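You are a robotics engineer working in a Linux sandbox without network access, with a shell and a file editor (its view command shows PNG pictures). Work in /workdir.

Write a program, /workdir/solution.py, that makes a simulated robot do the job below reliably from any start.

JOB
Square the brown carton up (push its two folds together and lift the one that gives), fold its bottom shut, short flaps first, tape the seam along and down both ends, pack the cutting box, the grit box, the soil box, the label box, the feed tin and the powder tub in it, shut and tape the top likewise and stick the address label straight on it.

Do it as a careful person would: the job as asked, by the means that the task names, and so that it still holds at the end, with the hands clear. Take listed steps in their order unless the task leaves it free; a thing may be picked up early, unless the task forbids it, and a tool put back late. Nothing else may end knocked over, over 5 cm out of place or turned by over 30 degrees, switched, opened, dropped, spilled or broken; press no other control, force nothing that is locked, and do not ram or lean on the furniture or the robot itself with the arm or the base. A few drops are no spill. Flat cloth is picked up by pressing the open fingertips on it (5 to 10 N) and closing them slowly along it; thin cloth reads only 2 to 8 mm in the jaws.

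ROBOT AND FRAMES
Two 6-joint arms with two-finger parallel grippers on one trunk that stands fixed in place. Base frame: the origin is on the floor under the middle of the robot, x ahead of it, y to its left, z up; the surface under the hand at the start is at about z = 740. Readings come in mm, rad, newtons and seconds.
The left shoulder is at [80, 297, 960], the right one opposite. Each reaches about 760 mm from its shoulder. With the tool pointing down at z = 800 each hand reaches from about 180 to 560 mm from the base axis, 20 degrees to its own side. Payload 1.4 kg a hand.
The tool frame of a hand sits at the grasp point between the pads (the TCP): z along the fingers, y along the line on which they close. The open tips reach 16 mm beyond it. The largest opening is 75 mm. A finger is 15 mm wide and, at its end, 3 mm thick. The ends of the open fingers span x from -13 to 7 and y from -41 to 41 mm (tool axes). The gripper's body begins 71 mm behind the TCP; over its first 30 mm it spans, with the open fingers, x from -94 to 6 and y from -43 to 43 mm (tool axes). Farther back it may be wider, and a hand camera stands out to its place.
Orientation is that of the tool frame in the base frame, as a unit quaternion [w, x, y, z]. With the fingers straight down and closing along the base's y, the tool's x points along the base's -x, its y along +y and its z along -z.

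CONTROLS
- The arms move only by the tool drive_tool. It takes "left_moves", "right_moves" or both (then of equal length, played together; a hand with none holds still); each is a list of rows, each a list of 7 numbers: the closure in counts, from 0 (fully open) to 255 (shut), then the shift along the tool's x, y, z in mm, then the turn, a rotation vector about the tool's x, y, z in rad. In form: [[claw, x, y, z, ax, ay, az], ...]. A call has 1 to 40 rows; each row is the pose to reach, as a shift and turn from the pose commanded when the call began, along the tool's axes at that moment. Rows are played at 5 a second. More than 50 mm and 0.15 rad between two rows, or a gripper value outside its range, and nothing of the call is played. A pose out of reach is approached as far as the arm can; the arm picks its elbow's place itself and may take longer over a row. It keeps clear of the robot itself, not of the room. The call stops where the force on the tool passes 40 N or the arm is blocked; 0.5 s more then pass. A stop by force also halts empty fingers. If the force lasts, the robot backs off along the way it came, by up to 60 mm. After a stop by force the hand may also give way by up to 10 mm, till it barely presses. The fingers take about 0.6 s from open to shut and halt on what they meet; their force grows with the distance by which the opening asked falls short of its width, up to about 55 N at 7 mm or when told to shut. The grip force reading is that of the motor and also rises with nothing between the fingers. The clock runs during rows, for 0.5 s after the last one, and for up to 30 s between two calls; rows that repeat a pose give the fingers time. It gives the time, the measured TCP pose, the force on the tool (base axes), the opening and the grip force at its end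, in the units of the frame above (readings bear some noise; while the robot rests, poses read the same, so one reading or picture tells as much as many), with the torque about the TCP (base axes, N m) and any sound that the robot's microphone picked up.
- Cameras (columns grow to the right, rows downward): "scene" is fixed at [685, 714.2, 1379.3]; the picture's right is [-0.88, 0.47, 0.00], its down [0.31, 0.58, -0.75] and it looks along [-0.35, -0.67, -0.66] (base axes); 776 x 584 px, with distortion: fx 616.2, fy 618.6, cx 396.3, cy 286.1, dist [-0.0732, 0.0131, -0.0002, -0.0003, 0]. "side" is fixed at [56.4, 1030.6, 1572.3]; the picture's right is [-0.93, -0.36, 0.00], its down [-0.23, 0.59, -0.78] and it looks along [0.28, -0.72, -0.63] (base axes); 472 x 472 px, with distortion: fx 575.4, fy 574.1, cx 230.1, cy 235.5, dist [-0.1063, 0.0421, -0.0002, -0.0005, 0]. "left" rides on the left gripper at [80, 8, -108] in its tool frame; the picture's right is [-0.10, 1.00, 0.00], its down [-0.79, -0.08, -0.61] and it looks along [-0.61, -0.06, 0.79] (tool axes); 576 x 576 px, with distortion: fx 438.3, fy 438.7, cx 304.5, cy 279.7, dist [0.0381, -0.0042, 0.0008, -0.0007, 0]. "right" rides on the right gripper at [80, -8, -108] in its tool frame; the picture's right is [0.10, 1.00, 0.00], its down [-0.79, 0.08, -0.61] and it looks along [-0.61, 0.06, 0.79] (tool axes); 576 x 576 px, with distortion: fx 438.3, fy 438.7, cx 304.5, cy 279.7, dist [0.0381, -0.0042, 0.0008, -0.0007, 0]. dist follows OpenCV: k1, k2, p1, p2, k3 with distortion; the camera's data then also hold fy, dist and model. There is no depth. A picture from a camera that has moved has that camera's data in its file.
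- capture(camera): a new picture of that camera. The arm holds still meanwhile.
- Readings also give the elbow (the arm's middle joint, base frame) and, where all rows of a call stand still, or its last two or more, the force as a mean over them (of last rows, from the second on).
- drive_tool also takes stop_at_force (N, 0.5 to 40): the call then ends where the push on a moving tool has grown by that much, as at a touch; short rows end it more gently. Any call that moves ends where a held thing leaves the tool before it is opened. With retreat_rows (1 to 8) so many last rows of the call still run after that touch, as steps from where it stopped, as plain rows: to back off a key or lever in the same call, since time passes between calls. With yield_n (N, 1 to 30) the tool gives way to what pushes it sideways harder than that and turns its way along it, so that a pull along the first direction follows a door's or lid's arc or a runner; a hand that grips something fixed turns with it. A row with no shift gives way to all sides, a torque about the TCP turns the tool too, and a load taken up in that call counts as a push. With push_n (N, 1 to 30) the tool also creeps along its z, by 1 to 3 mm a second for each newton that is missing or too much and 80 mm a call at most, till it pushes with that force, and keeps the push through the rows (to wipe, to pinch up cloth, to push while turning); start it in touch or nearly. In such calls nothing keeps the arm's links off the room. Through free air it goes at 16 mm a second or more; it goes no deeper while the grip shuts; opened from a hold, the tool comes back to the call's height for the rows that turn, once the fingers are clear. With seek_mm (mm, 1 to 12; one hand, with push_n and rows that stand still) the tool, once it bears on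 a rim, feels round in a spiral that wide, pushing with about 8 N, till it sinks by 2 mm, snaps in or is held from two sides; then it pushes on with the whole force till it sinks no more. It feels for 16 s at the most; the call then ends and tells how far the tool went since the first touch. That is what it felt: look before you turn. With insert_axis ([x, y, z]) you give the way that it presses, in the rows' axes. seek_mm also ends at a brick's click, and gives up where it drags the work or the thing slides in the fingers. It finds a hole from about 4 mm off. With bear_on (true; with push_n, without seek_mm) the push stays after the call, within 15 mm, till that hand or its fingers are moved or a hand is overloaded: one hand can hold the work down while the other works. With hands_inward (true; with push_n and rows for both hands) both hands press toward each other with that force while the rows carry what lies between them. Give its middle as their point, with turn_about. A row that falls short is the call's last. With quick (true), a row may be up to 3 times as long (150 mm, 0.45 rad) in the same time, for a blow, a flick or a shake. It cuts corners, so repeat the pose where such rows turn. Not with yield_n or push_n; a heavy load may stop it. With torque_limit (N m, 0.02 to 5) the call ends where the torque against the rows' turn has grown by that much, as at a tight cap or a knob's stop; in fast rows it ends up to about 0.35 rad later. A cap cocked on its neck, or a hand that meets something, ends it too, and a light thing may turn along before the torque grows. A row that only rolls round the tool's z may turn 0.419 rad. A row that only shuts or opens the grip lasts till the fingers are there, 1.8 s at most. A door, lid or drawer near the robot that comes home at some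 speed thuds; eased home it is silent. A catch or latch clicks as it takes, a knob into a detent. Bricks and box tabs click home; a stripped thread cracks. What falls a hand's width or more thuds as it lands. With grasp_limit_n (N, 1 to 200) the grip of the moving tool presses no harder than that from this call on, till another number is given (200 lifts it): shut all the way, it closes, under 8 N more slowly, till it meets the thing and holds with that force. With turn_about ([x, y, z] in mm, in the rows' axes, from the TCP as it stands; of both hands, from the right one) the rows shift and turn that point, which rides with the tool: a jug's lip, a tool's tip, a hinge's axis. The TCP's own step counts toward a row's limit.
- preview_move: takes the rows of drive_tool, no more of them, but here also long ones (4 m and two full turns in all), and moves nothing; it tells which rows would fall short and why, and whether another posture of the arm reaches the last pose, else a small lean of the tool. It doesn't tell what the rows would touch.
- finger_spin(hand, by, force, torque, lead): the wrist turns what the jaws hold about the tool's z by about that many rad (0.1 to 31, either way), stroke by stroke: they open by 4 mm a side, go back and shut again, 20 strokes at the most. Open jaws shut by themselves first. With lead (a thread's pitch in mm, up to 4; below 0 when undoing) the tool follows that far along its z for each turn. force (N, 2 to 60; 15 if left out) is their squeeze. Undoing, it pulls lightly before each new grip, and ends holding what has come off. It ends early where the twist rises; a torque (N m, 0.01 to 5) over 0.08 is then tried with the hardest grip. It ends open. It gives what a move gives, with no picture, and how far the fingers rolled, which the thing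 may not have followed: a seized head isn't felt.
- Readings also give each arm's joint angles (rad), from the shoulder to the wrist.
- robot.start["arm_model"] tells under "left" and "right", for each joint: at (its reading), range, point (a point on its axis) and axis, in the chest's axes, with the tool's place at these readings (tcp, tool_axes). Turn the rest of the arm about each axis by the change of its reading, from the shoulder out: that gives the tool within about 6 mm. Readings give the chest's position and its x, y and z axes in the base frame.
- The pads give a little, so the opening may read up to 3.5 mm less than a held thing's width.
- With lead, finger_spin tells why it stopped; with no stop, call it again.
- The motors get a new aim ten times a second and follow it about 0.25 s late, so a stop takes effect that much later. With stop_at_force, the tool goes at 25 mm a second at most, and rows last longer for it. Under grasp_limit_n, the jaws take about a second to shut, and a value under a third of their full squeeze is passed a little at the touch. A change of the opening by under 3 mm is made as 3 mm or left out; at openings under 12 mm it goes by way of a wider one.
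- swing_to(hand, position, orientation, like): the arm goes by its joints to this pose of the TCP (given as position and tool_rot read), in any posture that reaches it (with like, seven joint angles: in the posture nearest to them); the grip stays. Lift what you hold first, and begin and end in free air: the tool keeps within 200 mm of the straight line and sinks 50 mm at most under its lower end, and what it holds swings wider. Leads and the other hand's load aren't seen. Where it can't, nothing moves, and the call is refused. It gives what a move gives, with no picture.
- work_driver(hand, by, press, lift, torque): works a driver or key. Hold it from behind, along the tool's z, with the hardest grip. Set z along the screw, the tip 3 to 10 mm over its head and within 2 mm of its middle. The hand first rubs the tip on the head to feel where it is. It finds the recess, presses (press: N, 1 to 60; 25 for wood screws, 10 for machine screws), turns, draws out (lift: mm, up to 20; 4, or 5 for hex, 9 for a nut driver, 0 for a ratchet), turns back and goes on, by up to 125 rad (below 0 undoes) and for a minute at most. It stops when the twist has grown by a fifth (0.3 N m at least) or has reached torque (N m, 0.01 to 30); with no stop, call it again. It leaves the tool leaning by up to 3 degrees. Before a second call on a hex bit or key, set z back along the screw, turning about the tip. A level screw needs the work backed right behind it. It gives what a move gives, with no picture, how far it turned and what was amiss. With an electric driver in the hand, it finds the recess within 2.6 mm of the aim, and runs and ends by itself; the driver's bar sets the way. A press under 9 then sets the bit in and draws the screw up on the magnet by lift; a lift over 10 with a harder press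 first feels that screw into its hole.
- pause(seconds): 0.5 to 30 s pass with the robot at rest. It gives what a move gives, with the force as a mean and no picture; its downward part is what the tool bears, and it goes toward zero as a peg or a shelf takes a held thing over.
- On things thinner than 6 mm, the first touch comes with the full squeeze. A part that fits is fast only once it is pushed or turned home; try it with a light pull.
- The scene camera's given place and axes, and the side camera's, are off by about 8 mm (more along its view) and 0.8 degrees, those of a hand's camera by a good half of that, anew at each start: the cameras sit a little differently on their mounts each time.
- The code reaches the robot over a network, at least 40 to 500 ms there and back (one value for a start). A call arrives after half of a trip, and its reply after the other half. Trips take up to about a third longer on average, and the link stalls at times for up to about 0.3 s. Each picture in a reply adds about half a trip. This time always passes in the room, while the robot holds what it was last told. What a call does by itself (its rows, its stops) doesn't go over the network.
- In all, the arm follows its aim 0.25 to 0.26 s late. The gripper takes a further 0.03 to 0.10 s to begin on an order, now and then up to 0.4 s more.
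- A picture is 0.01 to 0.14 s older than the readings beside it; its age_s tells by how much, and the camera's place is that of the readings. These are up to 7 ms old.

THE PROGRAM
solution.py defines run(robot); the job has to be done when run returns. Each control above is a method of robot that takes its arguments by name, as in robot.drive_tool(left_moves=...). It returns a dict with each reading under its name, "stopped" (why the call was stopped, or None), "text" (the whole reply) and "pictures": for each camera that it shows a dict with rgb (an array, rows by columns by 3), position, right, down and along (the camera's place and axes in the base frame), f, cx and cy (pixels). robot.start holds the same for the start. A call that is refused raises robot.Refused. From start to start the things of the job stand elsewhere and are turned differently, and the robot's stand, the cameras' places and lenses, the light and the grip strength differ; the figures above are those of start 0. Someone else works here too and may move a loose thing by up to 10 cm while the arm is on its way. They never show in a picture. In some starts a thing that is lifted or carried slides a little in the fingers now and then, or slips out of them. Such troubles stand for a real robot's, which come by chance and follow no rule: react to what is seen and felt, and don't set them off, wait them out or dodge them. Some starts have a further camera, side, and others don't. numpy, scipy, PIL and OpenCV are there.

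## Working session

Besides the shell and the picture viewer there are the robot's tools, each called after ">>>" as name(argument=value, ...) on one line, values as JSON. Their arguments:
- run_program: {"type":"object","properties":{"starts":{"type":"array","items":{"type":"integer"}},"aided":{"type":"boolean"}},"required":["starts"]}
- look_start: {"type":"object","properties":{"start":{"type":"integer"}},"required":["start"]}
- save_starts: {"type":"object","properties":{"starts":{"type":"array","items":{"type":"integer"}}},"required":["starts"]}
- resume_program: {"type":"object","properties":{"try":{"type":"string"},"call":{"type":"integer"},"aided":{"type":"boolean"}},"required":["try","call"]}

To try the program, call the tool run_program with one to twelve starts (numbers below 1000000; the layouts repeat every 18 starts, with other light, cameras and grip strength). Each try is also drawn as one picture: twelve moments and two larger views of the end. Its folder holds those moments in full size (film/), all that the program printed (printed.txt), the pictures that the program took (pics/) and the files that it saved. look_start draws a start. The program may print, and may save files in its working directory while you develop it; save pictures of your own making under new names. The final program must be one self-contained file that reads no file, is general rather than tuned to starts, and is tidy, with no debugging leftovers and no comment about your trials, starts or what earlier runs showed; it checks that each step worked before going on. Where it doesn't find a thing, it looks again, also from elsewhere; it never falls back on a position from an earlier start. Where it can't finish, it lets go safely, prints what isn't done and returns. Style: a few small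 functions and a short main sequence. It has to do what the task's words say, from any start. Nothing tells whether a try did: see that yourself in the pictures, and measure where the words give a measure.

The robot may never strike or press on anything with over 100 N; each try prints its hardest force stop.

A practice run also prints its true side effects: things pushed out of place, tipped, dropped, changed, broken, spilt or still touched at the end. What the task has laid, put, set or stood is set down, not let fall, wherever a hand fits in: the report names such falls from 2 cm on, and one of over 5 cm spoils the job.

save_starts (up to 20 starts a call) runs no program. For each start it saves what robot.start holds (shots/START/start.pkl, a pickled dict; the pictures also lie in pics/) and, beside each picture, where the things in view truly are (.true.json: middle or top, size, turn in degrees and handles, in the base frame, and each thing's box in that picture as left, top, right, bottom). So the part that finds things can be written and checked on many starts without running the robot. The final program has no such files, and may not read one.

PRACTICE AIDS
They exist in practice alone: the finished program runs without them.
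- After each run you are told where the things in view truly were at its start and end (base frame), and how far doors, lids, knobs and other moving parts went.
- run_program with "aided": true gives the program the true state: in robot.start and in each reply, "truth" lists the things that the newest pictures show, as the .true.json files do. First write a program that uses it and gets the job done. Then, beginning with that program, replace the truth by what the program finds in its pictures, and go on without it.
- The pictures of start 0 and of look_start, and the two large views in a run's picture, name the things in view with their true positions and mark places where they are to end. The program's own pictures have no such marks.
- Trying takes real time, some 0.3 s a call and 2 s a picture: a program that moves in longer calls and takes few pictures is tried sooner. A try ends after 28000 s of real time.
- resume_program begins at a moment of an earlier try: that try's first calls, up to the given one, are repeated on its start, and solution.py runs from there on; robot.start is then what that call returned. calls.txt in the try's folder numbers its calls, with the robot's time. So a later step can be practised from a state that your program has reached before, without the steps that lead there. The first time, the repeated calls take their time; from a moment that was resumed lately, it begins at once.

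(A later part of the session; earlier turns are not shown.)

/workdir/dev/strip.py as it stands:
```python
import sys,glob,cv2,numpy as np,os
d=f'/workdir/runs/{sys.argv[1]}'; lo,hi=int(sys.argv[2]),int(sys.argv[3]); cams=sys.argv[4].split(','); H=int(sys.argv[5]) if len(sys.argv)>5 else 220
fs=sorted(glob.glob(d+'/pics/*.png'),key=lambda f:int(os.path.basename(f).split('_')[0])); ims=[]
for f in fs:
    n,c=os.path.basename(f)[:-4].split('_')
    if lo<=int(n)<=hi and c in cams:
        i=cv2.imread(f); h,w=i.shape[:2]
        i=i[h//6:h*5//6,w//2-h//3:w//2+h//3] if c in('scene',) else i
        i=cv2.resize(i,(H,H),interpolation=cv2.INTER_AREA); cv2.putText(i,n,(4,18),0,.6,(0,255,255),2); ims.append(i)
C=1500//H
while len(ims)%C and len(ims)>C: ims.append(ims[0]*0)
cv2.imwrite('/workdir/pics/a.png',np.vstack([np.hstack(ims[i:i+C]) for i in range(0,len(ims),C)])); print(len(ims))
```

```bash
cd /workdir; cat src/f_square.py
```

```text
# ---------------------------------------------------------------- squaring up

TIP_CORNERS = A([(x, y, 16) for x in (-8, 6) for y in (-3, 3)], float)


def lying(fold, across, corner):
    """The carton on its long wall with its left fold at `fold`, opened to `corner`."""
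    R = axes(np.cross(across, Z), across)
    return Carton(pose(fold + R @ (LENGTH / 2 * X + WIDTH / 2 * A([cos(corner), sin(corner), 0])), R), corner)


def folds(carton):
    """The left and the right fold of a lying carton."""
    half = LENGTH / 2 * X + WIDTH / 2 * A([cos(carton.corner), sin(carton.corner), 0])
    return apply(carton.T, -half), apply(carton.T, half)


def leading_edge(R, way):
    """The point of the shut fingertips that is foremost along a way."""
    ahead = TIP_CORNERS @ times(R.swapaxes(-1, -2), way)[..., None]
    weights = np.exp(2 * (ahead - ahead.max(-2, keepdims=True)))
    return (weights * TIP_CORNERS).sum(-2) / weights.sum(-2)


def fingertip_path(rig, arm, stages, stiffness=1., partner=None, turns=ORIENTATIONS):
    """Poses for the shut fingertips through stages of (place, force, boxes, cost of each orientation)."""
    costs = []
    for i, (place, force, boxes, liking) in enumerate(stages):
        liking = liking + np.zeros(len(turns))
        cost, fair = liking + 100., liking < 25
        poses = placed(place, turns[fair], leading_edge(turns[fair], unit(force)))
        cost[fair] = liking[fair] + rig.strain(arm, poses, boxes, force, 0, False if partner is None else partner[i], TIP)
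        costs.append(cost)
    turns = smoothest(turns, costs, stiffness)
    return placed(A([s[0] for s in stages]), turns, leading_edge(turns, unit(A([s[1] for s in stages]))))


def pointing(direction, slack):
    return (angle(ORIENTATIONS[:, :, 2], direction) / slack) ** 2


def poking(way, height):
    """How ill each orientation suits a poke at a height, with the fingertips on the table."""
    edge = times(ORIENTATIONS, leading_edge(ORIENTATIONS, way))
    rise = edge[:, 2] - (ORIENTATIONS[:, 2] @ TIP_CORNERS.T).min(-1)
    behind = edge @ way - (way @ ORIENTATIONS @ A([(x, y, 0) for x in (-17, 6) for y in (-6, 6)]).T).max(-1)
    return ((rise - height) / .7) ** 2 + np.maximum(0, 4 - behind) ** 2


def level_jaws(closing, leans):
    """Orientations that point down, close along the given level directions and lean round them."""
    closing = np.reshape(closing, (-1, 1, 3))
    z = times(rot(np.radians(leans)[:, None] * closing), -Z)
    return np.concatenate([axes(z, np.cross(way * closing, z)).reshape(-1, 3, 3) for way in (1, -1)])


def crowding(frames, points, room, need):
    """How badly points that ride on each of the frames lack free room round them."""
    low = apply(frames[:, None], A(points, float)) * (1, 1, 0) + (TABLE + 20) * Z
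    return (np.maximum(0, need - clearance(low, room, table=False).min(1)) / 5) ** 2


def elbow_room(scene, room):
    """A place near the flat carton's own that is handy for the arms and leaves room at its folds."""
    flat, steps = scene.carton, A(list(itertools.product(range(-130, 91, 10), range(-180, 91, 10), range(-12, 33, 4))), float)
    frames = pose(pos(flat.T) + steps * (1, 1, 0), turn(Z, steps[:, 2]) @ ori(flat.T))
    x, y, yaw = frames[:, 0, 3], frames[:, 1, 3], heading(-frames[:, :3, 2])
    cost = norm(steps / (60, 60, 15)) + (np.maximum(0, np.abs(x - 395) - 25) / 35) ** 2 + (np.maximum(0, np.abs(y + 155) - 20) / 18) ** 2
    cost += (np.maximum(0, np.abs(yaw + 3) - 5) / 6) ** 2 + (np.maximum(0, 85 - scene.on_table(pos(frames))) / 8) ** 2
    edge = rim(A([205, 137]))[:, [0, 2, 1]]
    best = np.argsort(cost)[:1500]
    cost, frames = cost[best], frames[best]
    cost += crowding(frames, edge, room, 16) + crowding(between(flat.T, frames, np.full(len(best), .5)), edge, room, 4)
    cost += crowding(frames, [(a, 0, b) for a in (-225, 225) for b in (-30, 0, 30)], room, 28)
    return flat.but(T=frames[cost.argmin()])


def drag(rig, flat, goal, room):
    """Slides the flat carton with two spread fingertips on its middle."""
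    arm, boxes = rig.right, room + flat.panels()
    frames = between(flat.T, goal.T, (0, .5, 1))
    turns = level_jaws(times(turn(Z, np.arange(-60, 61, 20)), flat.T[:3, 0] * (1, 1, 0)), np.arange(-30, 31, 10))
    paths = frames[:, None] @ inv(flat.T) @ placed(pos(flat.T) * (1, 1, 0) + (TABLE + 13) * Z, turns, TIP)
    costs = sum(rig.strain(arm, T, room, -10 * Z, 70, point=TIP) for T in paths) + (angle(turns[:, :, 2], -Z) / 30) ** 2
    path = paths[:, costs.argmin()]
    arm.width, arm.point = 70, TIP
    rig.travel(arm, moved(path[0], 25 * Z), boxes)
    pull = 4 * unit(pos(goal.T) - pos(flat.T)) - 10 * Z
    rig.move({arm: path[[0, 0, 1, 2, 2]]}, {arm: [0 * Z, -10 * Z, pull, pull, 0 * Z]}, speed=50)
    rig.move({arm: moved(path[2], 40 * Z)})


JAWS = 58.


def pocket(carton):
    """The right hand's pose at the right fold: one pad behind it and, once it has risen, the other fingertip on the upper wall."""
    across, corner = carton.T[:3, 0], carton.corner
    lean = np.interp(corner, (45, 80), (18, 25))
    drop = np.interp(corner, (6, 22), (9, JAWS * sin(lean)))
    back = np.tan(np.radians(min(lean, 90 - corner)))
    tip = folds(carton)[1] + (CARD - drop) * Z + (CARD * sin(corner) - drop * back) * across
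    return placed(tip, axes(-sin(lean) * across - cos(lean) * Z, np.cross(across, Z)), (-1, -JAWS / 2, 16))


def touch_table(rig, paths):
    """Lowers the fingertips from just over the table until they bear on it; tells how far below their aims that was."""
    rig.settle(*paths, within=1.5, tries=2)
    rig.move(paths, dict.fromkeys(paths, -3 * Z), speed=25, rest=2)
    return [arm.aim[2, 3] - arm.T[2, 3] for arm in paths]


def on_table(T, width):
    """The pose lowered or raised until the fingertips just touch the table."""
    corners = TIP_CORNERS + np.sign(TIP_CORNERS) * Y * width / 2
    return moved(T, (TABLE - apply(T, corners)[:, 2].min()) * Z)


def opening_plan(rig, carton, room, squeeze):
    """The carton's stages from its present corner to past square, and each hand's poses and forces."""
    left, right = rig.arms
    across, steps = carton.T[:3, 0], A([2, 6, 11, 20, 34, 48, 62, 75, 88, 100])
    corners = np.r_[carton.corner, steps[steps > carton.corner + 3]]
    stages = [lying(folds(carton)[0] - 5 * across, across, c) for c in corners]
    near, far = np.moveaxis(A([folds(c) for c in stages]), 1, 0)
    push, hold = (np.interp(corners, steps, table)[:, None] for table in
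                  ((squeeze, squeeze, 16, 11, 9, 7, 6, 5, 4, 3), (0, 0, 0, 0, 1, 2, 3, 4, 5, 7)))
    push = push * unit(near - far) - hold * times(turn(-np.cross(Z, across), corners), across)
    resist = -(push @ across)[:, None] * across - np.interp(corners, (11, 34), (7, 3))[:, None] * Z
    stop = fingertip_path(rig, left, [(near[0], resist[0], room + stages[k].panels(), poking(across, 3.5)) for k in (0, -1)], 1000)[0]
    left.width, left.point, right.width, right.point = 0, leading_edge(ori(stop), across), JAWS, TIP
    lifted = A([pocket(c) for c in stages])
    lifted[0] = on_table(lifted[0], JAWS) if carton.corner < 4 else lifted[0]
    return stages, {left: A([on_table(stop, 0)] * len(stages)), right: lifted}, {left: resist, right: push}


def at_stage(table, index):
    return {arm: rows[index] for arm, rows in table.items()}


def meet_folds(rig, carton, paths, boxes, rise):
    """Sets the fingertips down beside both folds and brings them in touch; corrects the paths by where the table is felt."""
    left, right = rig.arms
    across = carton.T[:3, 0]
    downs = {left: moved(paths[left][0], -3 * across), right: moved(paths[right][0], 14 * across)}
    for arm, T in downs.items():
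        rig.travel(arm, moved(T, 30 * Z), boxes)
    rig.move({arm: moved(T, 9 * Z) for arm, T in downs.items()}, speed=60)
    low = rig.arms if carton.corner < 4 else [left]
    for arm, depth in zip(low, touch_table(rig, {arm: moved(downs[arm], -2 * Z) for arm in low})):
        paths[arm] = moved(paths[arm], (-2 - depth + rise * (arm is right)) * Z)
    rig.move({right: moved(paths[right][0], 13 * across)}, {right: 0 * Z}, speed=20)
    rig.settle(right, tries=2)
    rig.move(at_stage(paths, 0), {left: 2 * across - 3 * Z, right: -2 * across}, speed=25)


def shove(rig, carton, distance):
    """While the right hand pins the carton open, the left comes off the table and pushes it to the right."""
    left, right = rig.arms
    across = carton.T[:3, 0]
    pin, start = -16 * Z - across, left.aim
    rig.move({right: [right.aim] * 2, left: start}, {right: pin, left: [left.force, 0 * Z]})
    rig.move({left: moved(start, A([[-12], [-16], [-6]]) * across + A([[1], [22], [22]]) * Z)}, speed=50)
    rig.move({left: moved(start, A([[-6], [distance - 6]]) * across + 22 * Z), right: moved(right.aim, A([[0], [distance]]) * across)},
             {left: 3 * across, right: -8 * Z}, speed=50)
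    rig.move({left: [left.aim, moved(left.aim, 30 * Z - 50 * across)], right: right.aim}, {left: [left.force, 0 * Z], right: pin}, speed=70)
    return carton.but(T=moved(carton.T, distance * across))


def open_up(rig, carton, room, squeeze, rise):
    """Pushes the folds together and lifts the right one until the carton is past square. Gives None if it does not follow."""
    left, right = rig.arms
    stages, paths, forces = opening_plan(rig, carton, room, squeeze)
    across, done = carton.T[:3, 0], 0
    meet_folds(rig, carton, paths, room + carton.panels(), rise)
    for corner in (carton.corner, 34, 62, 88, 100):
        upto = sum(c.corner <= corner for c in stages)
        if upto > done:
            stopped = rig.move(at_stage(paths, slice(done, upto)), at_stage(forces, slice(done, upto)), speed=30 if corner < 40 else 50)
            ahead, done = right.ahead @ unit(forces[right][upto - 1]), upto
            note('ahead', corner, ahead)  # DEV
            if stopped or not -17 < ahead < 26:
                if ahead < 0:
                    rig.move(at_stage(paths, np.arange(done)[::-1]), {arm: 5 * unit(f[0]) for arm, f in forces.items()}, speed=60)
                rig.move({arm: moved(arm.aim, A([[0], [50]]) * Z - 20 * arm.side * across) for arm in rig.arms}, dict.fromkeys(rig.arms, 0 * Z), speed=60)
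                return None
    opened = shove(rig, stages[-1], np.clip(stages[-1].T[1, 3] + 125, 0, 120))
    rig.travel(left, moved(left.aim, 130 * Z - 110 * across - 40 * X), room + opened.panels())
    return opened


def set_creases(rig, carton, room, seconds):
    """With the right fold between the fingers, leans the carton well past square, holds it there and lets it spring back."""
    arm = rig.right
    start, across = folds(carton)[0], unit(carton.T[:3, 0] * [1, 1, 0])
    stages = [lying(start, across, c) for c in np.r_[np.linspace(carton.corner, 135, 4), np.linspace(135, 91, 4)[1:]]]
    forces = -A([15, 11, 7, 4, 3, 2, 0])[:, None] * Z
    path = A([pocket(c) for c in stages])
    if not arm.force.any():
        arm.width, arm.point = JAWS, TIP
        rig.travel(arm, moved(path[0], 20 * (across + Z)), room + carton.panels())
        rig.move({arm: path[0]}, speed=40)
    rig.move({arm: path[:4]}, {arm: forces[:4]}, speed=60)
    rig.wait(seconds)
    rig.move({arm: path[4:]}, {arm: forces[4:]}, speed=60)
    rig.move({arm: moved(path[-1], A([12 * Z + 8 * across, 45 * (Z + across)]))})
    return stages[-1].but(corner=90.)


def lay_ready(rig, scene):
    """Drags the flat carton to where the hands can get at its folds."""
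    for slack in (6, 12, 20):
        goal = elbow_room(scene, scene.room())
        if norm(pos(goal.T) - pos(scene.carton.T)) < 25 and apart(ori(goal.T), ori(scene.carton.T)) < slack:
            return
        drag(rig, scene.carton, goal, scene.room())
        see_carton(rig, scene, [goal])


def see_lying(rig, scene, likely):
    """The lying carton, whether it has stayed open or sunk back."""
    fold, across = folds(scene.carton)[0], scene.carton.T[:3, 0]
    return see_carton(rig, scene, [likely, lying(fold, across, 10.), lying(fold, across, 45.)], corner=20)


def square_up(rig, scene):
    """Opens the flat carton; stiff creases give sooner to a fingertip that is raised to the fold's own height."""
    see_carton(rig, scene)
    for squeeze, rise in ((26, 1.5), (24, 7), (24, 8.5), (27, 5.5), (27, 1.5), (26, 7)):
        carton = scene.carton
        if carton.corner < 4:
            lay_ready(rig, scene)
        opened = carton if carton.corner > 79 else open_up(rig, scene.carton, scene.room(), squeeze, rise)
        if opened:
            scene.carton = set_creases(rig, opened, scene.room(), np.clip((90 - carton.corner) / 3, .5, 4))
        if see_lying(rig, scene, scene.carton.but(corner=85.) if opened else scene.carton).corner > 86:
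            return
    raise Failed('the carton does not stay square')
```

```bash
cd /workdir; python3 dev/strip.py 171_start88 160 196 scene,left,right 370
```

```text
12
```

View /workdir/pics/a.png

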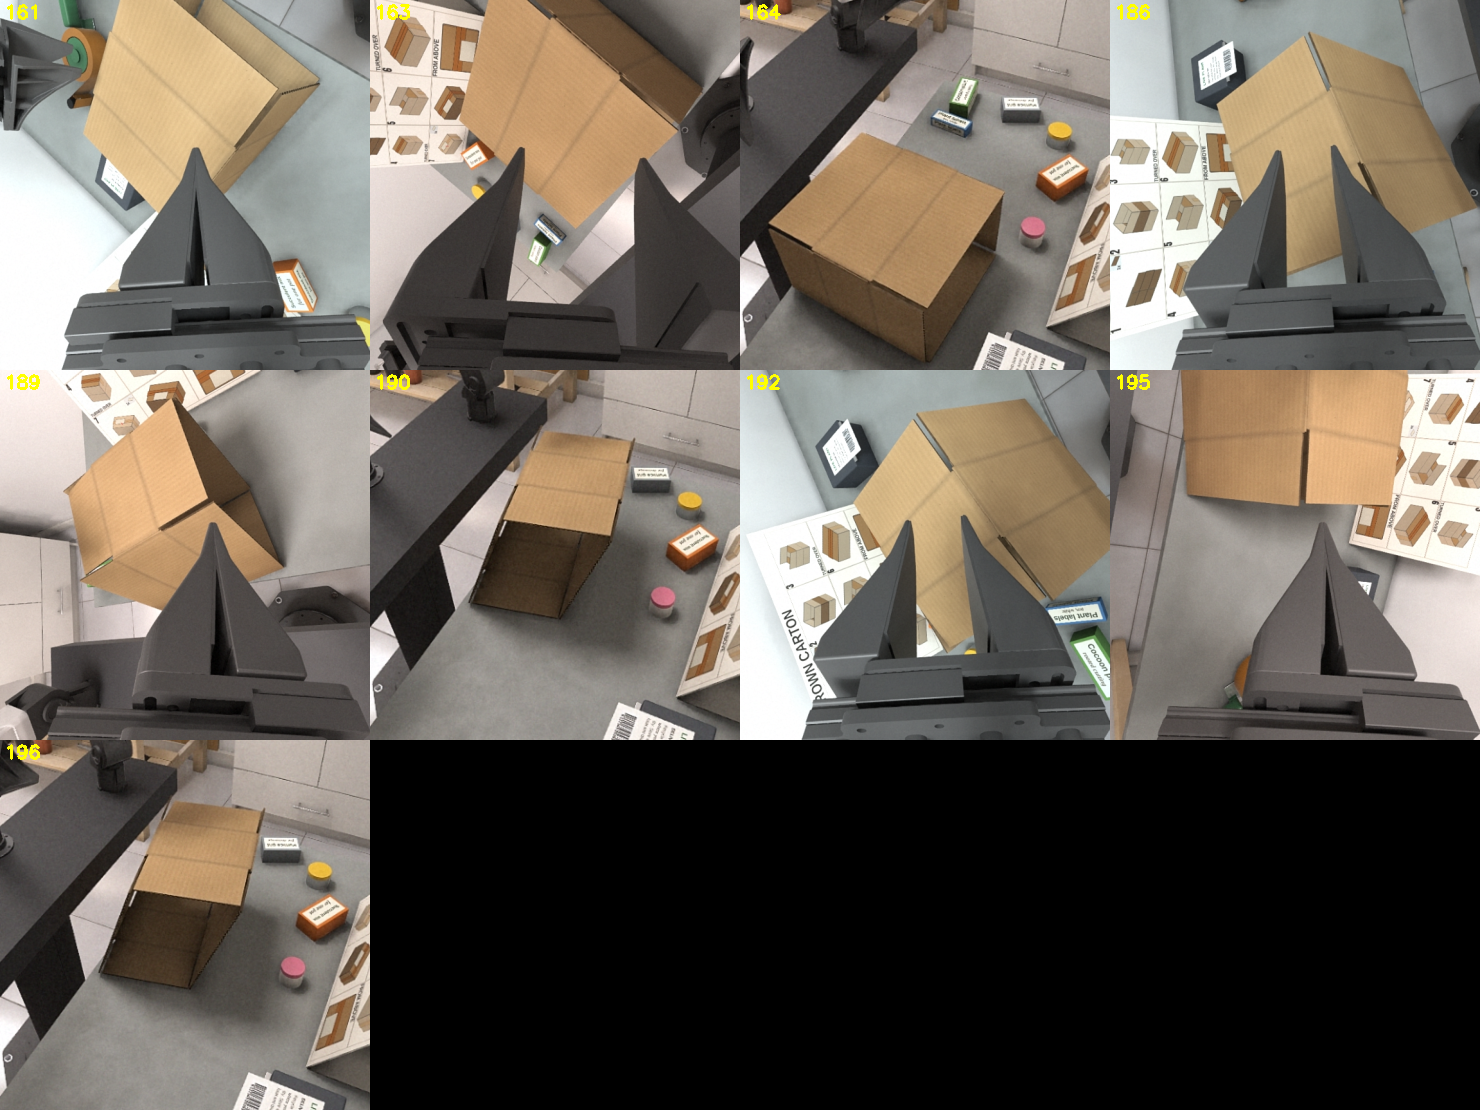

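```bash
cd /workdir; cat dev/lib.py; cat dev/aid.py | head -150; ls dev/states | grep '^16-6603'
```

```text
import glob,pickle,time,os
os.environ['OPENBLAS_NUM_THREADS']='1'
for f in sorted(glob.glob('/workdir/src/[a-y]_*.py')): exec(compile(open(f).read(),f,'exec'))
np.set_printoptions(precision=1,suppress=True,linewidth=170); cv2.setNumThreads(1)
exec(compile(open('/workdir/dev/aid.py').read(),'aid.py','exec'))
# practice helpers
import resource,copy
LOG=Record(rig=None,gauge=np.eye(4),line=[],keep=True,quiet=False,verbose=False,flaps=0,corner=0)
def out(*a):
    flush(); print(*a)
def flush():
    if LOG.line: builtins.print('    '+' '.join(LOG.line)); LOG.line=[]
import builtins
def print(*a,**k):
    if LOG.line: l=LOG.line; LOG.line=[]; builtins.print('    '+' '.join(l))
    builtins.print(*a,**k)
def ints(v): return ' '.join(f'{x:.0f}' for x in np.ravel(v)).replace('-0','0')
_call=Rig.call
def call(s,name,**k):
    s.n=getattr(s,'n',0)+1; r=_call(s,name,**k); s.last=r; LOG.rig=s
    for t in r.get('truth',[]) if r.get('pictures') else []: s.__dict__.setdefault('truth',{})[t['name'].replace('brown carton ','')]=dict(t,n=s.n,clock=s.clock)
    if name=='drive_tool':
        extra=[l for l in r['text'].split('\n') if not l.startswith(('left_','right_','chest','clock','stops so far','left joints','right joints'))]
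        for l in [l for l in extra if l.replace(', rip','')!='heard: rip']: LOG.quiet or LOG.line.append(f'<{s.n} '+(l.replace('heard: ','')[:26] if l.startswith('heard') else re.sub(r'out of reach, approached as far as the arm can: row.*?: |; short.*|the force on the tool passed its limit | \(the readings.*|; the commanded.*','',l)[:80])+'>')
    return r
Rig.call=call
TRUE={GUN:'green tape gun',FEEDER:'address label'}
def true_numbers(rig,name):
    t=rig.truth.get(TRUE.get(name,name))
    if not t: return None
    T=pose(t['centre'],turn(Z,float(t['yaw'])+90*(name==FEEDER)))
    if name==FEEDER: T=T@inv(LABEL_AT)
    return getattr(rig,'gauge',np.eye(4))@T
def truth_of(s):
    import json; t={}
    for f in glob.glob(f'/workdir/shots/{s}/pics/*.true.json'): t.update({x['name'].replace('brown carton ',''):x for x in json.load(open(f))['things']})
    return t
def truth_carton(t):
    th=[v['now'] if k!='back wall' else 180-v['now'] for k,v in t.items() if k.endswith('wall')]
    c=Carton(pose(),np.mean(th) if th else 2); P=[];Q=[]
    for k,n in enumerate(('right','back','left','front')):
        key=n+' wall' if n!='front' else 'brown carton'
        if key in t: P.append(pos(c.wall(k))); Q.append(t[key]['centre'])
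        for j,e in ((k,'bottom'),(k+4,'top')):
            if f'{n} {e} flap' in t:
                v=t[f'{n} {e} flap']; c.flaps[j]=v['now']; P+=[pos(c.flap(j)),apply(c.flap(j),43*Z)]; Q+=[v['pivot'],v['centre']]
    P,Q=A(P),A(Q); R=Rotation.align_vectors(Q-Q.mean(0),P-P.mean(0))[0].as_matrix(); c.T=pose(Q.mean(0)-R@P.mean(0),R); return c
def true_carton(rig,shoot=False):
    if shoot: [rig.shoot(c) for c in rig.fixed]
    last=max(v.get('clock',0) for v in rig.truth.values()); t={k:v for k,v in rig.truth.items() if v.get('clock',0)>last-(.1 if shoot else 9)}; c=truth_carton(t)
    for j in range(8):
        k=('right','back','left','front')[j%4]+(' bottom flap',' top flap')[j//4]
        if k not in t and k in rig.truth: c.flaps[j]=rig.truth[k]['now']
    c.T=getattr(rig,'gauge',np.eye(4))@c.T; return c
def slim(shots):
    o=[]
    for s in shots:
        c=copy.copy(s); c.__dict__={k:v for k,v in vars(s).items() if k not in('spots','looks')}; c.rgb=cv2.imencode('.png',s.rgb)[1]; o.append(c)
    return o
def fat(shots):
    for s in shots: s.rgb=cv2.imdecode(s.rgb,1)
    return shots
def keep(kind,shots,**d):
    rig=LOG.rig
    if LOG.keep and len(shots)<20: pickle.dump(Record(shots=slim(shots),**d),open(f'/workdir/dev/looks/{rig.tag}_{rig.n:04}_{kind}.pkl','wb'))
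def note(kind,*a):
    rig=LOG.rig
    if rig is None: return
    has=bool(getattr(rig,'truth',None)) and hasattr(rig,'gauge')
    try:
        if kind=='cost':
            if a[1]>4 or LOG.verbose or len(a)>2 or a[0][-1]=='>': LOG.line.append(f'{a[0]}:{a[1]:.0f}'+(f'({ints(a[2])})' if len(a)>2 else ''))
        elif kind=='thing':
            name,n,q,shots=a; T=true_numbers(rig,name) if has else None
            e=[0,0,0] if T is None else [*(n[:2]-pos(T)[:2]),0 if SIZES[name][0]==SIZES[name][1] else (n[2]-heading(T[:3,0])+90)%180-90]
            if len(shots)<20 and (np.abs(e).max()>2.5 or q<.22 or LOG.verbose): LOG.line.append(f'[{name[:7]} {rig.n} e{ints(e)} q{100*q:.0f}/{len(shots)}]')
            keep('thing',shots,name=name,found=n,quality=q,true=T)
        elif kind=='carton':
            c,guess,q,shots=a; t=true_carton(rig) if has else c; up=slice(0,4) if c.T[2,2]>0 else slice(4,8); lyingc=abs(c.T[2,2])<.5
            e=norm(pos(c.T)-pos(t.T))>4 or apart(ori(c.T),ori(t.T))>1.5 or q<.55; g=norm(pos(guess.T)-pos(t.T))>9 or apart(ori(guess.T),ori(t.T))>4
            if not(e or g or LOG.verbose or not has): LOG.line.append(f'c{rig.n}'+(f'({ints(pos(t.T)[:2])} h{heading(t.T[:3,0])%180:.0f} k{t.corner:.0f}'+('' if lyingc else f' f{ints(t.flaps[up])}')+')' if abs(t.flaps-LOG.flaps).max()>6 or abs(t.corner-LOG.corner)>6 else '')); LOG.flaps,LOG.corner=t.flaps,t.corner
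            else: out(f'  c{rig.n} at {ints(pos(t.T)[:2])} h{heading(t.T[:3,0])%180:.0f} k{t.corner:.0f}'+(f' f[{ints(t.flaps)}]' if t.corner>20 else '')+f' | guess {ints((pos(guess.T)-pos(t.T)))} r{apart(ori(guess.T),ori(t.T)):.0f} | seen {ints(pos(c.T)-pos(t.T))} r{apart(ori(c.T),ori(t.T)):.0f} k{c.corner-t.corner:.0f}'+('' if lyingc else f' f[{ints((c.flaps-t.flaps)[up])}]')+f' q{100*q:.0f}/{len(shots)}')
            keep('carton',shots,found=c,guess=guess,quality=q,true=t)
        elif kind=='tape':
            LOG.line.append(f'[tape '+' '.join(''.join(str(min(9,int(10*v))) for v in r) for r in a[0])+']'); keep('tape',a[2],carton=a[1])
        elif kind=='label':
            LOG.line.append(f'[label {ints(a[0])} q{100*a[1]:.0f}]'); keep('label',a[2],found=a[0],quality=a[1])
        elif kind=='grip':
            if abs(a[1]-a[2])>3.5: LOG.line.append(f'[grip {a[0]} {a[1]:.0f}/{a[2]:.0f}]')
        else: LOG.line.append(f'[{kind} '+' '.join(ints(x) if not isinstance(x,str) else x for x in a)+']')
    except Exception as e: out('note failed',kind,repr(e))
def stamp(r): return f"{r.get('clock',0):.2f}_{r['left_position'][0]:.1f}_{r['right_position'][0]:.1f}"
def save(rig,scene,i,**more):
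    if 'left_position' not in rig.last or 'clock' not in rig.last: rig.wait(.5)
    d={k:v for k,v in vars(rig).items() if k not in('robot','last','shots')}; pickle.dump((d,scene,i,more),open(f'/workdir/dev/states/{rig.tag}_{i}_{rig.n}_{stamp(rig.last)}.pkl','wb'))
def load(robot,pat=None):
    fs=sorted(glob.glob(f'/workdir/dev/states/{pat or "*"}.pkl'),key=os.path.getmtime)[::-1]; num=lambda s:A(s.split('_')[-3:],float)
    f=fs[0] if pat else min(fs,key=lambda f:norm(num(f[:-4])-num(stamp(robot.start))))
    if not pat: print('=== load',os.path.basename(f),stamp(robot.start))
    d,scene,i,more=pickle.load(open(f,'rb')); rig=Rig.__new__(Rig); rig.__dict__.update(d); rig.robot=robot; rig.heard=set(); rig.errors={n:rig.error[k] for n,k in SLOTS.items()}; [(setattr(a,'error',rig.errors[a.hand]),a.__dict__.setdefault('held',None)) for a in rig.arms]
    if not hasattr(scene,'fixtures'): scene.fixtures=[scene.board,box(pose((400,min(scene.home[1,3]-265 if scene.home is not None else -650,-650)-200,1100)),(1600,400,1200))]; scene.handy=scene.things[GUN].T
    [t.__dict__.setdefault('shifts',0) for t in scene.things.values()]
    if robot: rig.take(robot.start); rig.last=robot.start
    LOG.rig=rig; return rig,scene,i
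def begin(robot):
    if robot.start.get('clock',0)>0: return load(robot)
    rig=Rig(robot); rig.truth={t['name'].replace('brown carton ',''):dict(t,n=0) for t in robot.start.get('truth',[])}
    cam=robot.start['pictures']['scene']['position']; rig.tag=f'{int(round(cam[0]*10))}'
    scene=find_things(rig); c=pos(scene.carton.T)
    lay=int(np.argmin([norm(A(truth_of(i).get('brown carton',{'centre':[0]*3})['centre'])[:2]+[0,-85]-c[:2])+sum(norm(A(truth_of(i)[n]['centre'])-pos(scene.things[n].T)) if n in truth_of(i) else 15 for n in GOODS) for i in range(18)]))
    rig.tag=f'{lay:02}-{rig.tag}'
    if rig.truth:
        names=[n for n in SIZES if true_numbers(rig,n) is not None and n!=FEEDER]; f=A([pos(scene.things[n].T) for n in names]+[c]); t=A([pos(true_numbers(rig,n)) for n in names]+[pos(true_carton(rig).T)]); f[:,2]=t[:,2]=0
        R=Rotation.align_vectors(f-f.mean(0),t-t.mean(0))[0].as_matrix(); rig.gauge=pose(f.mean(0)-R@t.mean(0),R); worst=norm(apply(rig.gauge,t)-f).max()
    else: worst=0
    out(f'=== {rig.tag} cams {rig.fixed} y{cam[1]:.0f} worst {worst:.0f} near {scene.near:.0f}'); return rig,scene,0
def play(robot,stop=99,retry=True):
    t0=time.time(); rig,scene,first=begin(robot)
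    try:
        for i,step in list(enumerate(STEPS))[first:stop]:
            save(rig,scene,i); out(f'{i} {step.__name__} @{rig.n}'); persist(rig,scene,step) if retry else step(rig,scene)
        save(rig,scene,min(stop,len(STEPS)))
        if stop>=len(STEPS): clear_hands(rig,scene)
        out('DONE',end:='')
    except Failed as e: out('FAILED',rig.n,repr(e))
    finally: out(f'  end @{rig.n} sim {rig.clock:.0f} real {time.time()-t0:.0f} cpu {time.process_time():.0f} mem {resource.getrusage(0).ru_maxrss//1024}')
    return rig,scene
def snap(rig,c):
    p=rig.shoot(c); rig.__dict__.setdefault('shots',[]).append(p); return p
def sheet(ps,cols=4,h=400,name='a'):
    ims=[np.ascontiguousarray((p.rgb if hasattr(p,'rgb') else p)[...,::-1]) for p in ps]; ims=[cv2.resize(i,(i.shape[1]*h//i.shape[0],h),interpolation=cv2.INTER_AREA) for i in ims]
    rows=[np.hstack(ims[i:i+cols]) for i in range(0,len(ims),cols)]; w=max(r.shape[1] for r in rows)
    cv2.imwrite(f'/workdir/pics/{name}.png',np.vstack([np.pad(r,((0,0),(0,w-r.shape[1]),(0,0))) for r in rows]))
def drawn(shot,*sets):
    im=shot.rgb.copy()
    for bs,col in sets:
        for b in bs:
            P=shot.project(apply(b.T,A(list(itertools.product((-1,1),repeat=3)))*b.half)); cv2.polylines(im,[cv2.convexHull(np.int32(P.clip(-3000,3000)))],True,col)
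    return im
def looks(pat):
    for f in sorted(glob.glob(f'/workdir/dev/looks/{pat}.pkl')):
        d=pickle.load(open(f,'rb')); fat(d.shots); d.file=os.path.basename(f)[:-4]; yield d
def brief(rig,tag='',*arms):
    out(f'{tag} [{rig.n}]',' | '.join(f"{a.hand[0]} {ints(apply(a.T,a.point))} e{ints(apply(a.T,a.point)-apply(a.aim,a.point))} r{apart(ori(a.T),ori(a.aim)):.0f} F{ints(a.felt)} w{a.opening:.0f}" for a in arms or rig.arms))
def dirs(p): return [(int(heading(T[:3,2])),int(angle(T[:3,2],-Z)),int(heading(T[:3,0]))) for T in p]
def dataset(pat="*",k=0,n=1):
    for f in sorted(glob.glob(f"/workdir/dev/set/{pat}.pkl"))[k::n]: yield pickle.load(open(f,'rb'))
def trace(cams=(),split=True,when=lambda rig:True):
    """prints the state after every stage of every move"""
    _move=Rig.move
    def move(s,paths,forces=None,widths=None,**k):
        n=max(len(np.reshape(p,(-1,4,4))) for p in paths.values())
        if not when(s) or (n>9 and not forces): return _move(s,paths,forces,widths=widths,**k)
        for i in range(n) if split else [None]:
            pick=lambda d,sh:d and {a:(v if i is None else np.broadcast_to(v,(n,)+sh)[i]) for a,v in d.items()}
16-6603_0_67_139.10_244.4_247.1.pkl
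16-6603_1_104_194.80_251.9_586.7.pkl
16-6603_2_139_266.60_274.9_275.8.pkl
```

```bash
cd /workdir; cat src/b_arm.py
```

```text
# ---------------------------------------------------------------- moving the arms

SHORT, CROWDED = 'out of reach', 'the other arm is in the way'
HARMLESS = None, SHORT, CROWDED


class Arm:
    """One arm: where it truly is, where it is meant to be, and the command that puts it there."""

    def __init__(self, hand, error):
        self.hand, self.side = hand, SIDE[hand]
        self.error = error              # joint zeros, place of the foot, seat of the camera
        self.width, self.force = 75., np.zeros(3)
        self.point = TIP                # where the force acts, in the tool's frame
        self.load, self.least = [], 0   # balls round what is held, and the least opening that holds it
        self.held = self.hold = None    # what it has taken, and the hand's pose in that thing's frame
        self.sighted = None             # the frame of what it holds, in the tool's frame, as its camera saw it
        self.weight, self.centre = 0., TIP
        self.sense, self.trim = np.zeros(6), np.zeros(6)

    def take(self, reply):
        w, x, y, z = reply[self.hand + '_tool_rot']
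        self.read = pose(reply[self.hand + '_position'], Rotation.from_quat([x, y, z, w]).as_matrix())
        self.opening = reply[self.hand + '_width']
        self.felt = A(reply[self.hand + '_ft_force'])  # DEV

    @property
    def bent(self):
        q = joints(self.hand, self.read)[0]
        frames = links(self.hand, q)
        return q + sag(frames) - GIVE * self.torque(frames, self.force, self.point)

    def torque(self, frames, force, point):
        return torques(frames, apply(frames[-1], point), force) + torques(frames, apply(frames[-1], self.centre), self.weight * Z)

    @property
    def T(self):
        return moved(links(self.hand, self.bent + self.error[:6])[-1], self.error[6:9])

    def angles(self, T, force=np.zeros(3), point=None):
        """The readings that belong to a true pose, the lead that makes a force there, and the margin to the limits."""
        T = moved(T, -self.error[6:9])
        q, margin = joints(self.hand, T)
        frames = links(self.hand, q)
        torque = self.torque(frames, force, self.point if point is None else point)
        q = q - self.error[:6] - sag(frames) + GIVE * torque
        lead = torque / STIFFNESS
        return q, lead, np.minimum(np.minimum(q + lead - LOW, HIGH - q - lead).min(-1), np.maximum(margin, 0) * 3 + margin)

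    def wanted(self, T, force):
        """The readings and the lead for a pose; where a joint is at its limit, the others keep the force's point in its place."""
        q, lead, _ = self.angles(T, force)
        goal, low, high = apply(links(self.hand, q)[-1], self.point), LOW + .02 - lead, HIGH - .02 - lead
        for _ in range(8 * ((q < low) | (q > high)).any()):
            q, free = np.clip(q, low, high), np.ones_like(q)
            frames = links(self.hand, q)
            at = apply(frames[-1], self.point)
            for _ in range(2):
                slopes = np.stack([torques(frames, at, f) * free for f in 1000 * EYE], -1)
                step = times(slopes @ inv(slopes.swapaxes(-1, -2) @ slopes + 400 * EYE), goal - at)
                free = (low < q + step) & (q + step < high)
            q = q + step
        return np.clip(q, low, high), lead

    @property
    def ahead(self):
        """How far the point on which the force acts lies from its aim."""
        return apply(self.T, self.point) - apply(self.aim, self.point)

    def balls(self, width=None):
        return np.vstack([hull(self.hand, self.width if width is None else width)] + [(6, *b) for b in self.load])

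    def forget(self):
        """After a stop the robot takes the measured pose for its command."""
        self.raw, self.aim = self.read, self.T
        self.force, self.sense, self.trim = np.zeros(3), np.zeros(6), np.zeros(6)

    def commands(self, path, forces):
        """Joint commands along a path that make up for the joints' errors, friction and softness."""
        q, lead = self.wanted(path, forces)
        last, rows = self.wanted(self.aim, self.force)[0], []
        for now, push in zip(q, lead):
            step, last = now - last, now
            self.trim = self.trim * np.exp(-np.abs(step) / np.where(step * self.trim < 0, .003, .1))
            self.sense = np.clip(self.sense + step / .003, -1, 1)
            rows.append(now + push + FRICTION * self.sense + self.trim)
        return np.clip(rows, LOW + .01, HIGH - .01)


class Rig:
    """The robot, moved by true poses and by the forces that the hands are to exert."""

    def __init__(self, robot):
        self.robot, self.error, self.heard = robot, np.zeros(42), set()
        self.errors = {name: self.error[slot] for name, slot in SLOTS.items()}
        self.fixed = [name for name in robot.start['pictures'] if name not in HANDS]
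        self.arms = [Arm(hand, self.errors[hand]) for hand in HANDS]
        self.left, self.right = self.arms
        self.take(robot.start)
        for arm in self.arms:
            self.zero(arm)

    def take(self, reply):
        self.clock = reply.get('clock', getattr(self, 'clock', 0))  # DEV
        for arm in self.arms:
            if arm.hand + '_position' in reply:
                arm.take(reply)

    def call(self, name, **arguments):
        reply = getattr(self.robot, name)(**arguments)
        self.take(reply)
        self.heard.update(*(re.findall(r'\w+', line) for line in re.findall('heard: (.*)', reply['text'])))
        return reply

    def other(self, arm):
        return self.right if arm is self.left else self.left

    def shoot(self, name):
        return Shot(self, name, self.call('capture', camera=name)['pictures'][name])

    def wait(self, seconds):
        self.call('pause', seconds=float(np.clip(seconds, .5, 30)))

    def zero(self, arm):
        """Makes the robot's command known by setting it to the pose that is read, as far as the joints' limits allow."""
        T = links(arm.hand, np.clip(joints(arm.hand, arm.read)[0], LOW + .01, HIGH - .01))[-1]
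        x, y, z, w = Rotation.from_matrix(ori(T)).as_quat()
        try:
            self.call('swing_to', hand=arm.hand, position=pos(T).tolist(), orientation=[w, x, y, z])
            arm.unsure = False
        except self.robot.Refused:
            arm.unsure = True
        arm.forget()
        arm.raw = T

    def send(self, commands, widths=None, **options):
        """Plays joint commands {arm: rows}, with more rows where the steps are long. Tells why it stopped, if it did."""
        poses = {arm: np.concatenate([[arm.raw], links(arm.hand, q)[-1]]) for arm, q in commands.items()}
        steps = np.max([np.maximum(norm(np.diff(pos(T), axis=0)) / 46, apart(ori(T[1:]), ori(T[:-1])) / 8)
                        for T in poses.values()], axis=0)
        index, part = A([(i, (k + 1) / n) for i, n in enumerate(np.floor(steps).astype(int) + 1) for k in range(n)]).T
        for first in range(0, len(index), 40):
            i, moves, ends = index[first:first + 40].astype(int), {}, {}
            for arm, T in poses.items():
                rows = between(T[i], T[i + 1], part[first:first + 40])
                ends[arm], rows = rows[-1], inv(arm.raw) @ rows
                width = widths[arm][i] if widths else np.full(len(i), arm.width)
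                moves[arm.hand + '_moves'] = np.c_[np.clip(255 * (1 - width / 75), 0, 255), pos(rows), rotvec(ori(rows))].tolist()
            reply = self.call('drive_tool', **moves, **options)
            for arm in poses:
                arm.raw = ends[arm]
                if arm.load and (arm.opening < arm.least or 'left the tool' in reply['text']):
                    self.after_stop({**reply, 'text': ''}, commands, widths, i) if reply['stopped'] else self.zero(arm)
                    arm.load, arm.weight = [], 0
                    raise Slipped(f'something slipped out of the {arm.hand} hand')
            if reply['stopped']:
                return self.after_stop(reply, commands, widths, i)
            if 'out of reach' in reply['text']:
                for arm in poses:
                    self.zero(arm)
                return CROWDED if 'other arm' in reply['text'] else SHORT

    def after_stop(self, reply, commands, widths, index):
        """A stop slackens both arms: renews the push of one that stood still, and goes on if nothing was amiss."""
        for arm in self.arms:
            arm.raw, arm.unsure = arm.read, True
        row = re.search(r'stopped in row (\d+)', reply['text'])
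        rest = slice(index[int(row[1]) - 1 if row else -1], None)
        still = {arm: arm.commands(A([arm.aim] * 2), arm.force) for arm in self.arms if arm not in commands and arm.force.any()}
        harmless = 'left the tool' in reply['text']
        if still:
            self.send(still)
        if harmless:
            return self.send({arm: q[rest] for arm, q in commands.items()}, widths and {arm: w[rest] for arm, w in widths.items()})
        for arm in commands:
            self.zero(arm)
        return reply['stopped']

    def move(self, paths, forces=None, speed=150, rest=0, widths=None, **options):
        """Moves arms together along {arm: poses}; the {arm: forces} that they exert and their widths change from pose to pose."""
        keys, states = {}, {}
        for arm, path in zip(paths, np.broadcast_arrays(*[np.reshape(path, (-1, 4, 4)) for path in paths.values()])):
            keys[arm] = np.concatenate([[arm.aim], path])
            states[arm] = np.tile(np.r_[arm.force, arm.width], (len(keys[arm]), 1))
            states[arm][1:, :3], states[arm][1:, 3] = (forces or {}).get(arm, arm.force), (widths or {}).get(arm, arm.width)
        spans = np.max([np.max([norm(np.diff(apply(T, arm.point), axis=0)) / speed,
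                                apart(ori(T[1:]), ori(T[:-1])) / min(38, 12 + speed / 5),
                                norm(np.diff(states[arm], axis=0) / (12, 12, 12, 25))], axis=0) for arm, T in keys.items()], axis=0)
        clock = np.r_[0, np.cumsum(spans + 1e-6)]
        count = int(np.ceil(clock[-1] * 5))
        u = np.interp(np.arange(1, count + rest + 1) / count * clock[-1], clock, np.arange(len(clock)))
        i = np.minimum(u.astype(int), len(spans) - 1)
        commands, openings = {}, {}
        for arm, T in keys.items():
            state = states[arm][i] + (u - i)[:, None] * (states[arm][i + 1] - states[arm][i])
            commands[arm], openings[arm] = arm.commands(between(T[i], T[i + 1], u - i, arm.point), state[:, :3]), state[:, 3]
            arm.aim, arm.force, arm.width = T[-1], state[-1, :3], state[-1, 3]
        return self.send(commands, openings, **options)

    def grip(self, arm, width, **options):
        arm.width = width
        return self.move({arm: arm.aim}, rest=3, **options)

    def settle(self, *arms, within=1., tries=4):
        """Corrects what is left of the position error of hands that touch nothing."""
        for _ in range(tries):
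            commands = {}
            for arm in arms:
                if max(norm(arm.ahead), 2 * apart(ori(arm.T), ori(arm.aim))) > within:
                    now = joints(arm.hand, arm.read)[0]
                    want, lead = arm.wanted(arm.aim, arm.force)
                    short, lag = want - now, joints(arm.hand, arm.raw)[0] - now - lead
                    way = np.sign(short)
                    lag = np.where(np.abs(short) > .0008, way * np.maximum(way * lag, .75 * FRICTION), lag - short)
                    arm.sense = np.clip(lag / FRICTION, -1, 1)
                    arm.trim = np.clip(lag - FRICTION * arm.sense, -.04, .04)
                    commands[arm] = arm.commands(A([arm.aim] * 2), arm.force)
            if not commands or self.send(commands):
                return

    def room(self, arm, q, balls, boxes, partner=None):
        """The free distance round each ball of an arm: to the boxes, and to the other arm at a pose (False: leave it out)."""
        centres = ball_centres(arm.hand, q, balls)
        room = clearance(centres, BODY + boxes)
        local = apply(inv(links(arm.hand, q)[1])[..., None, :, :], centres)
        own = norm(local - np.clip(local[..., 2:], 0, 264) * Z) - 45
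        room = np.where(balls[:, 0] > 3, np.minimum(room, own), room)
        if partner is not False:
            other = self.other(arm)
            theirs = other.balls()
            theirs = theirs[theirs[:, 4] > 4]
            points = ball_centres(other.hand, joints(other.hand, other.aim if partner is None else partner)[0], theirs)
            bulk = theirs[:, 4] + 8 + 20 * (theirs[:, 0] < 4)
            gaps = [(spatial.distance.cdist(part, points) - bulk).min(-1) for part in np.array_split(centres.reshape(-1, 3), room.size // 4000 + 1)]
            room = np.minimum(room, np.concatenate(gaps).reshape(room.shape) - 20 * (balls[:, 0] < 4))
        return room - balls[:, 4]

    def strain(self, arm, poses, boxes, force=np.zeros(3), width=None, partner=None, point=None):
        """A cost for each pose: near 0 with room to spare, over 20 at a joint's limit or in a collision."""
        point = arm.point if point is None else point
        q, _, margin = arm.angles(poses, force, point)
        cost = (np.maximum(0, .22 - margin) / .09) ** 2 + 50 * (margin < .02)
        balls = arm.balls(width)
        reach = np.where(balls[:, 0] < 6, 200, np.hypot(balls[:, 1] - point[0], balls[:, 3] - point[2]))
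        balls, need, fit = balls[reach > 22], np.minimum(20, reach[reach > 22] / 5), margin > 0
        if fit.any():
            room = (self.room(arm, q[fit] + arm.error[:6], balls, boxes, partner) / need).min(-1)
            cost[fit] += 8 * np.maximum(0, 1 - room) ** 2 + 12 * (room < 0)
        return cost

    def route(self, arm, start, goal, boxes, partner=None):
        """The poses on the best way round the boxes and the other arm, and a cost that is over 10 where it grazes them."""
        ends = A([start, goal])
        lifts = [moved(ends, lift * Z - back * ends[:, :3, 2]) for lift, back in ((0, 60), (70, 0), (140, 0), (130, 80), (240, 0))]
        spots = [pose((x, y * arm.side, z), turn(Y, -50) @ DOWN) for x in (330, 450) for y in (-60, 150, 380) for z in (1000, 1150)]
        nodes, margin = joints(arm.hand, np.concatenate([ends, *lifts, spots]))
        raised = nodes[:2, None] + np.radians([(0, -10, 0, 0, 0, 0), (0, -24, 0, 0, 0, 0), (0, -20, 14, 0, 0, 0), (0, -40, 20, 0, 0, 0)])
        nodes = np.clip(np.vstack([nodes[:2], nodes[2:][margin[2:] > .05], *raised]), LOW, HIGH)
        balls = arm.balls()
        need = np.minimum(22, self.room(arm, nodes[:2], balls, boxes, partner) - 1)
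        origin = ball_centres(arm.hand, nodes[:2], balls)

        def leg(i, j):
            size = np.abs(nodes[i] - nodes[j]).max()
            return np.linspace(nodes[i], nodes[j], int(size / .04) + 2)

        def cost(i, j):
            q = leg(i, j)
            gone = norm(ball_centres(arm.hand, q, balls)[:, None] - origin)
            lack = np.minimum(22, (need + gone / 6).min(1)) - self.room(arm, q, balls, boxes, partner)
            return ((np.maximum(0, lack.max(-1)) / 7) ** 3).sum()

        queue, done = [(0, True, (0,))], set()
        while True:
            total, checked, route = heapq.heappop(queue)
            if route[-1] in done:
                continue
            if not checked:
                heapq.heappush(queue, (total + cost(*route[-2:]), True, route))
            elif route[-1] == 1:
                break
            else:
                done.add(route[-1])
                for j in set(range(len(nodes))) - done:
                    heapq.heappush(queue, (total + .1 + norm((nodes[j] - nodes[route[-1]]) * [1, 1, 1, .6, .6, .3]), False, route + (j,)))
        path = links(arm.hand, np.vstack([leg(i, j)[1:] for i, j in zip(route, route[1:])]))[-1]
        path[-1] = goal
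        return path, total

    def make_way(self, arm):
        """Draws an arm up and away from the other."""
        mine, theirs = [ball_centres(a.hand, joints(a.hand, a.aim)[0], a.balls()) for a in (arm, self.other(arm))]
        gaps = mine[:, None] - theirs
        away = unit((gaps / norm(gaps)[..., None] ** 5).sum((0, 1)))
        self.move({arm: moved(arm.aim, 50 * (away + arm.side * Y) * (1, 1, 0) + 40 * Z)})

    def travel(self, arm, goal, boxes, speed=200, rest=0):
        """Takes an arm round the boxes and the other arm to a pose."""
        other, nearest = self.other(arm), links(arm.hand, np.clip(joints(arm.hand, goal)[0], LOW, HIGH))[-1]
        for attempt in range(4 * (norm(pos(nearest) - pos(goal)) < 35)):
            if arm.unsure:
                self.zero(arm)
            stopped = self.move({arm: self.route(arm, arm.aim, goal, boxes)[0]}, speed=speed, rest=rest)
            if not stopped and (arm.unsure or norm(arm.ahead) > 14 or apart(ori(arm.T), ori(goal)) > 4):
                note('astray', arm.hand, arm.ahead, apart(ori(arm.T), ori(goal)))  # DEV
                self.zero(arm)
                stopped = self.move({arm: goal})
            if norm(pos(arm.T) - pos(goal)) < 40:
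                return
            if stopped == CROWDED:
                self.make_way(other if attempt % 2 and not other.force.any() else arm)
            else:
                self.move({arm: moved(arm.aim, 30 * Z)})
        raise Failed(f'the {arm.hand} arm does not get where it should')


def smoothest(orientations, costs, stiffness=1.):
    """Picks one orientation for each stage so that their costs and the turns between them are least."""
    keep = [np.argsort(c)[:500] for c in costs]
    options = [orientations[k] for k in keep]
    total, back = costs[0][keep[0]], []
    for before, now, c, k in zip(options, options[1:], costs[1:], keep[1:]):
        turns = 3 - now.reshape(-1, 9) @ before.reshape(-1, 9).T
        ways = total + 15 * stiffness * turns
        back.append(ways.argmin(1))
        total = ways.min(1) + c[k]
    picks = [total.argmin()]
    for b in back[::-1]:
        picks.insert(0, b[picks[0]])
    note('cost', 'tip', max(c[k[i]] for c, k, i in zip(costs, keep, picks)))  # DEV
    return A([o[i] for o, i in zip(options, picks)])
```

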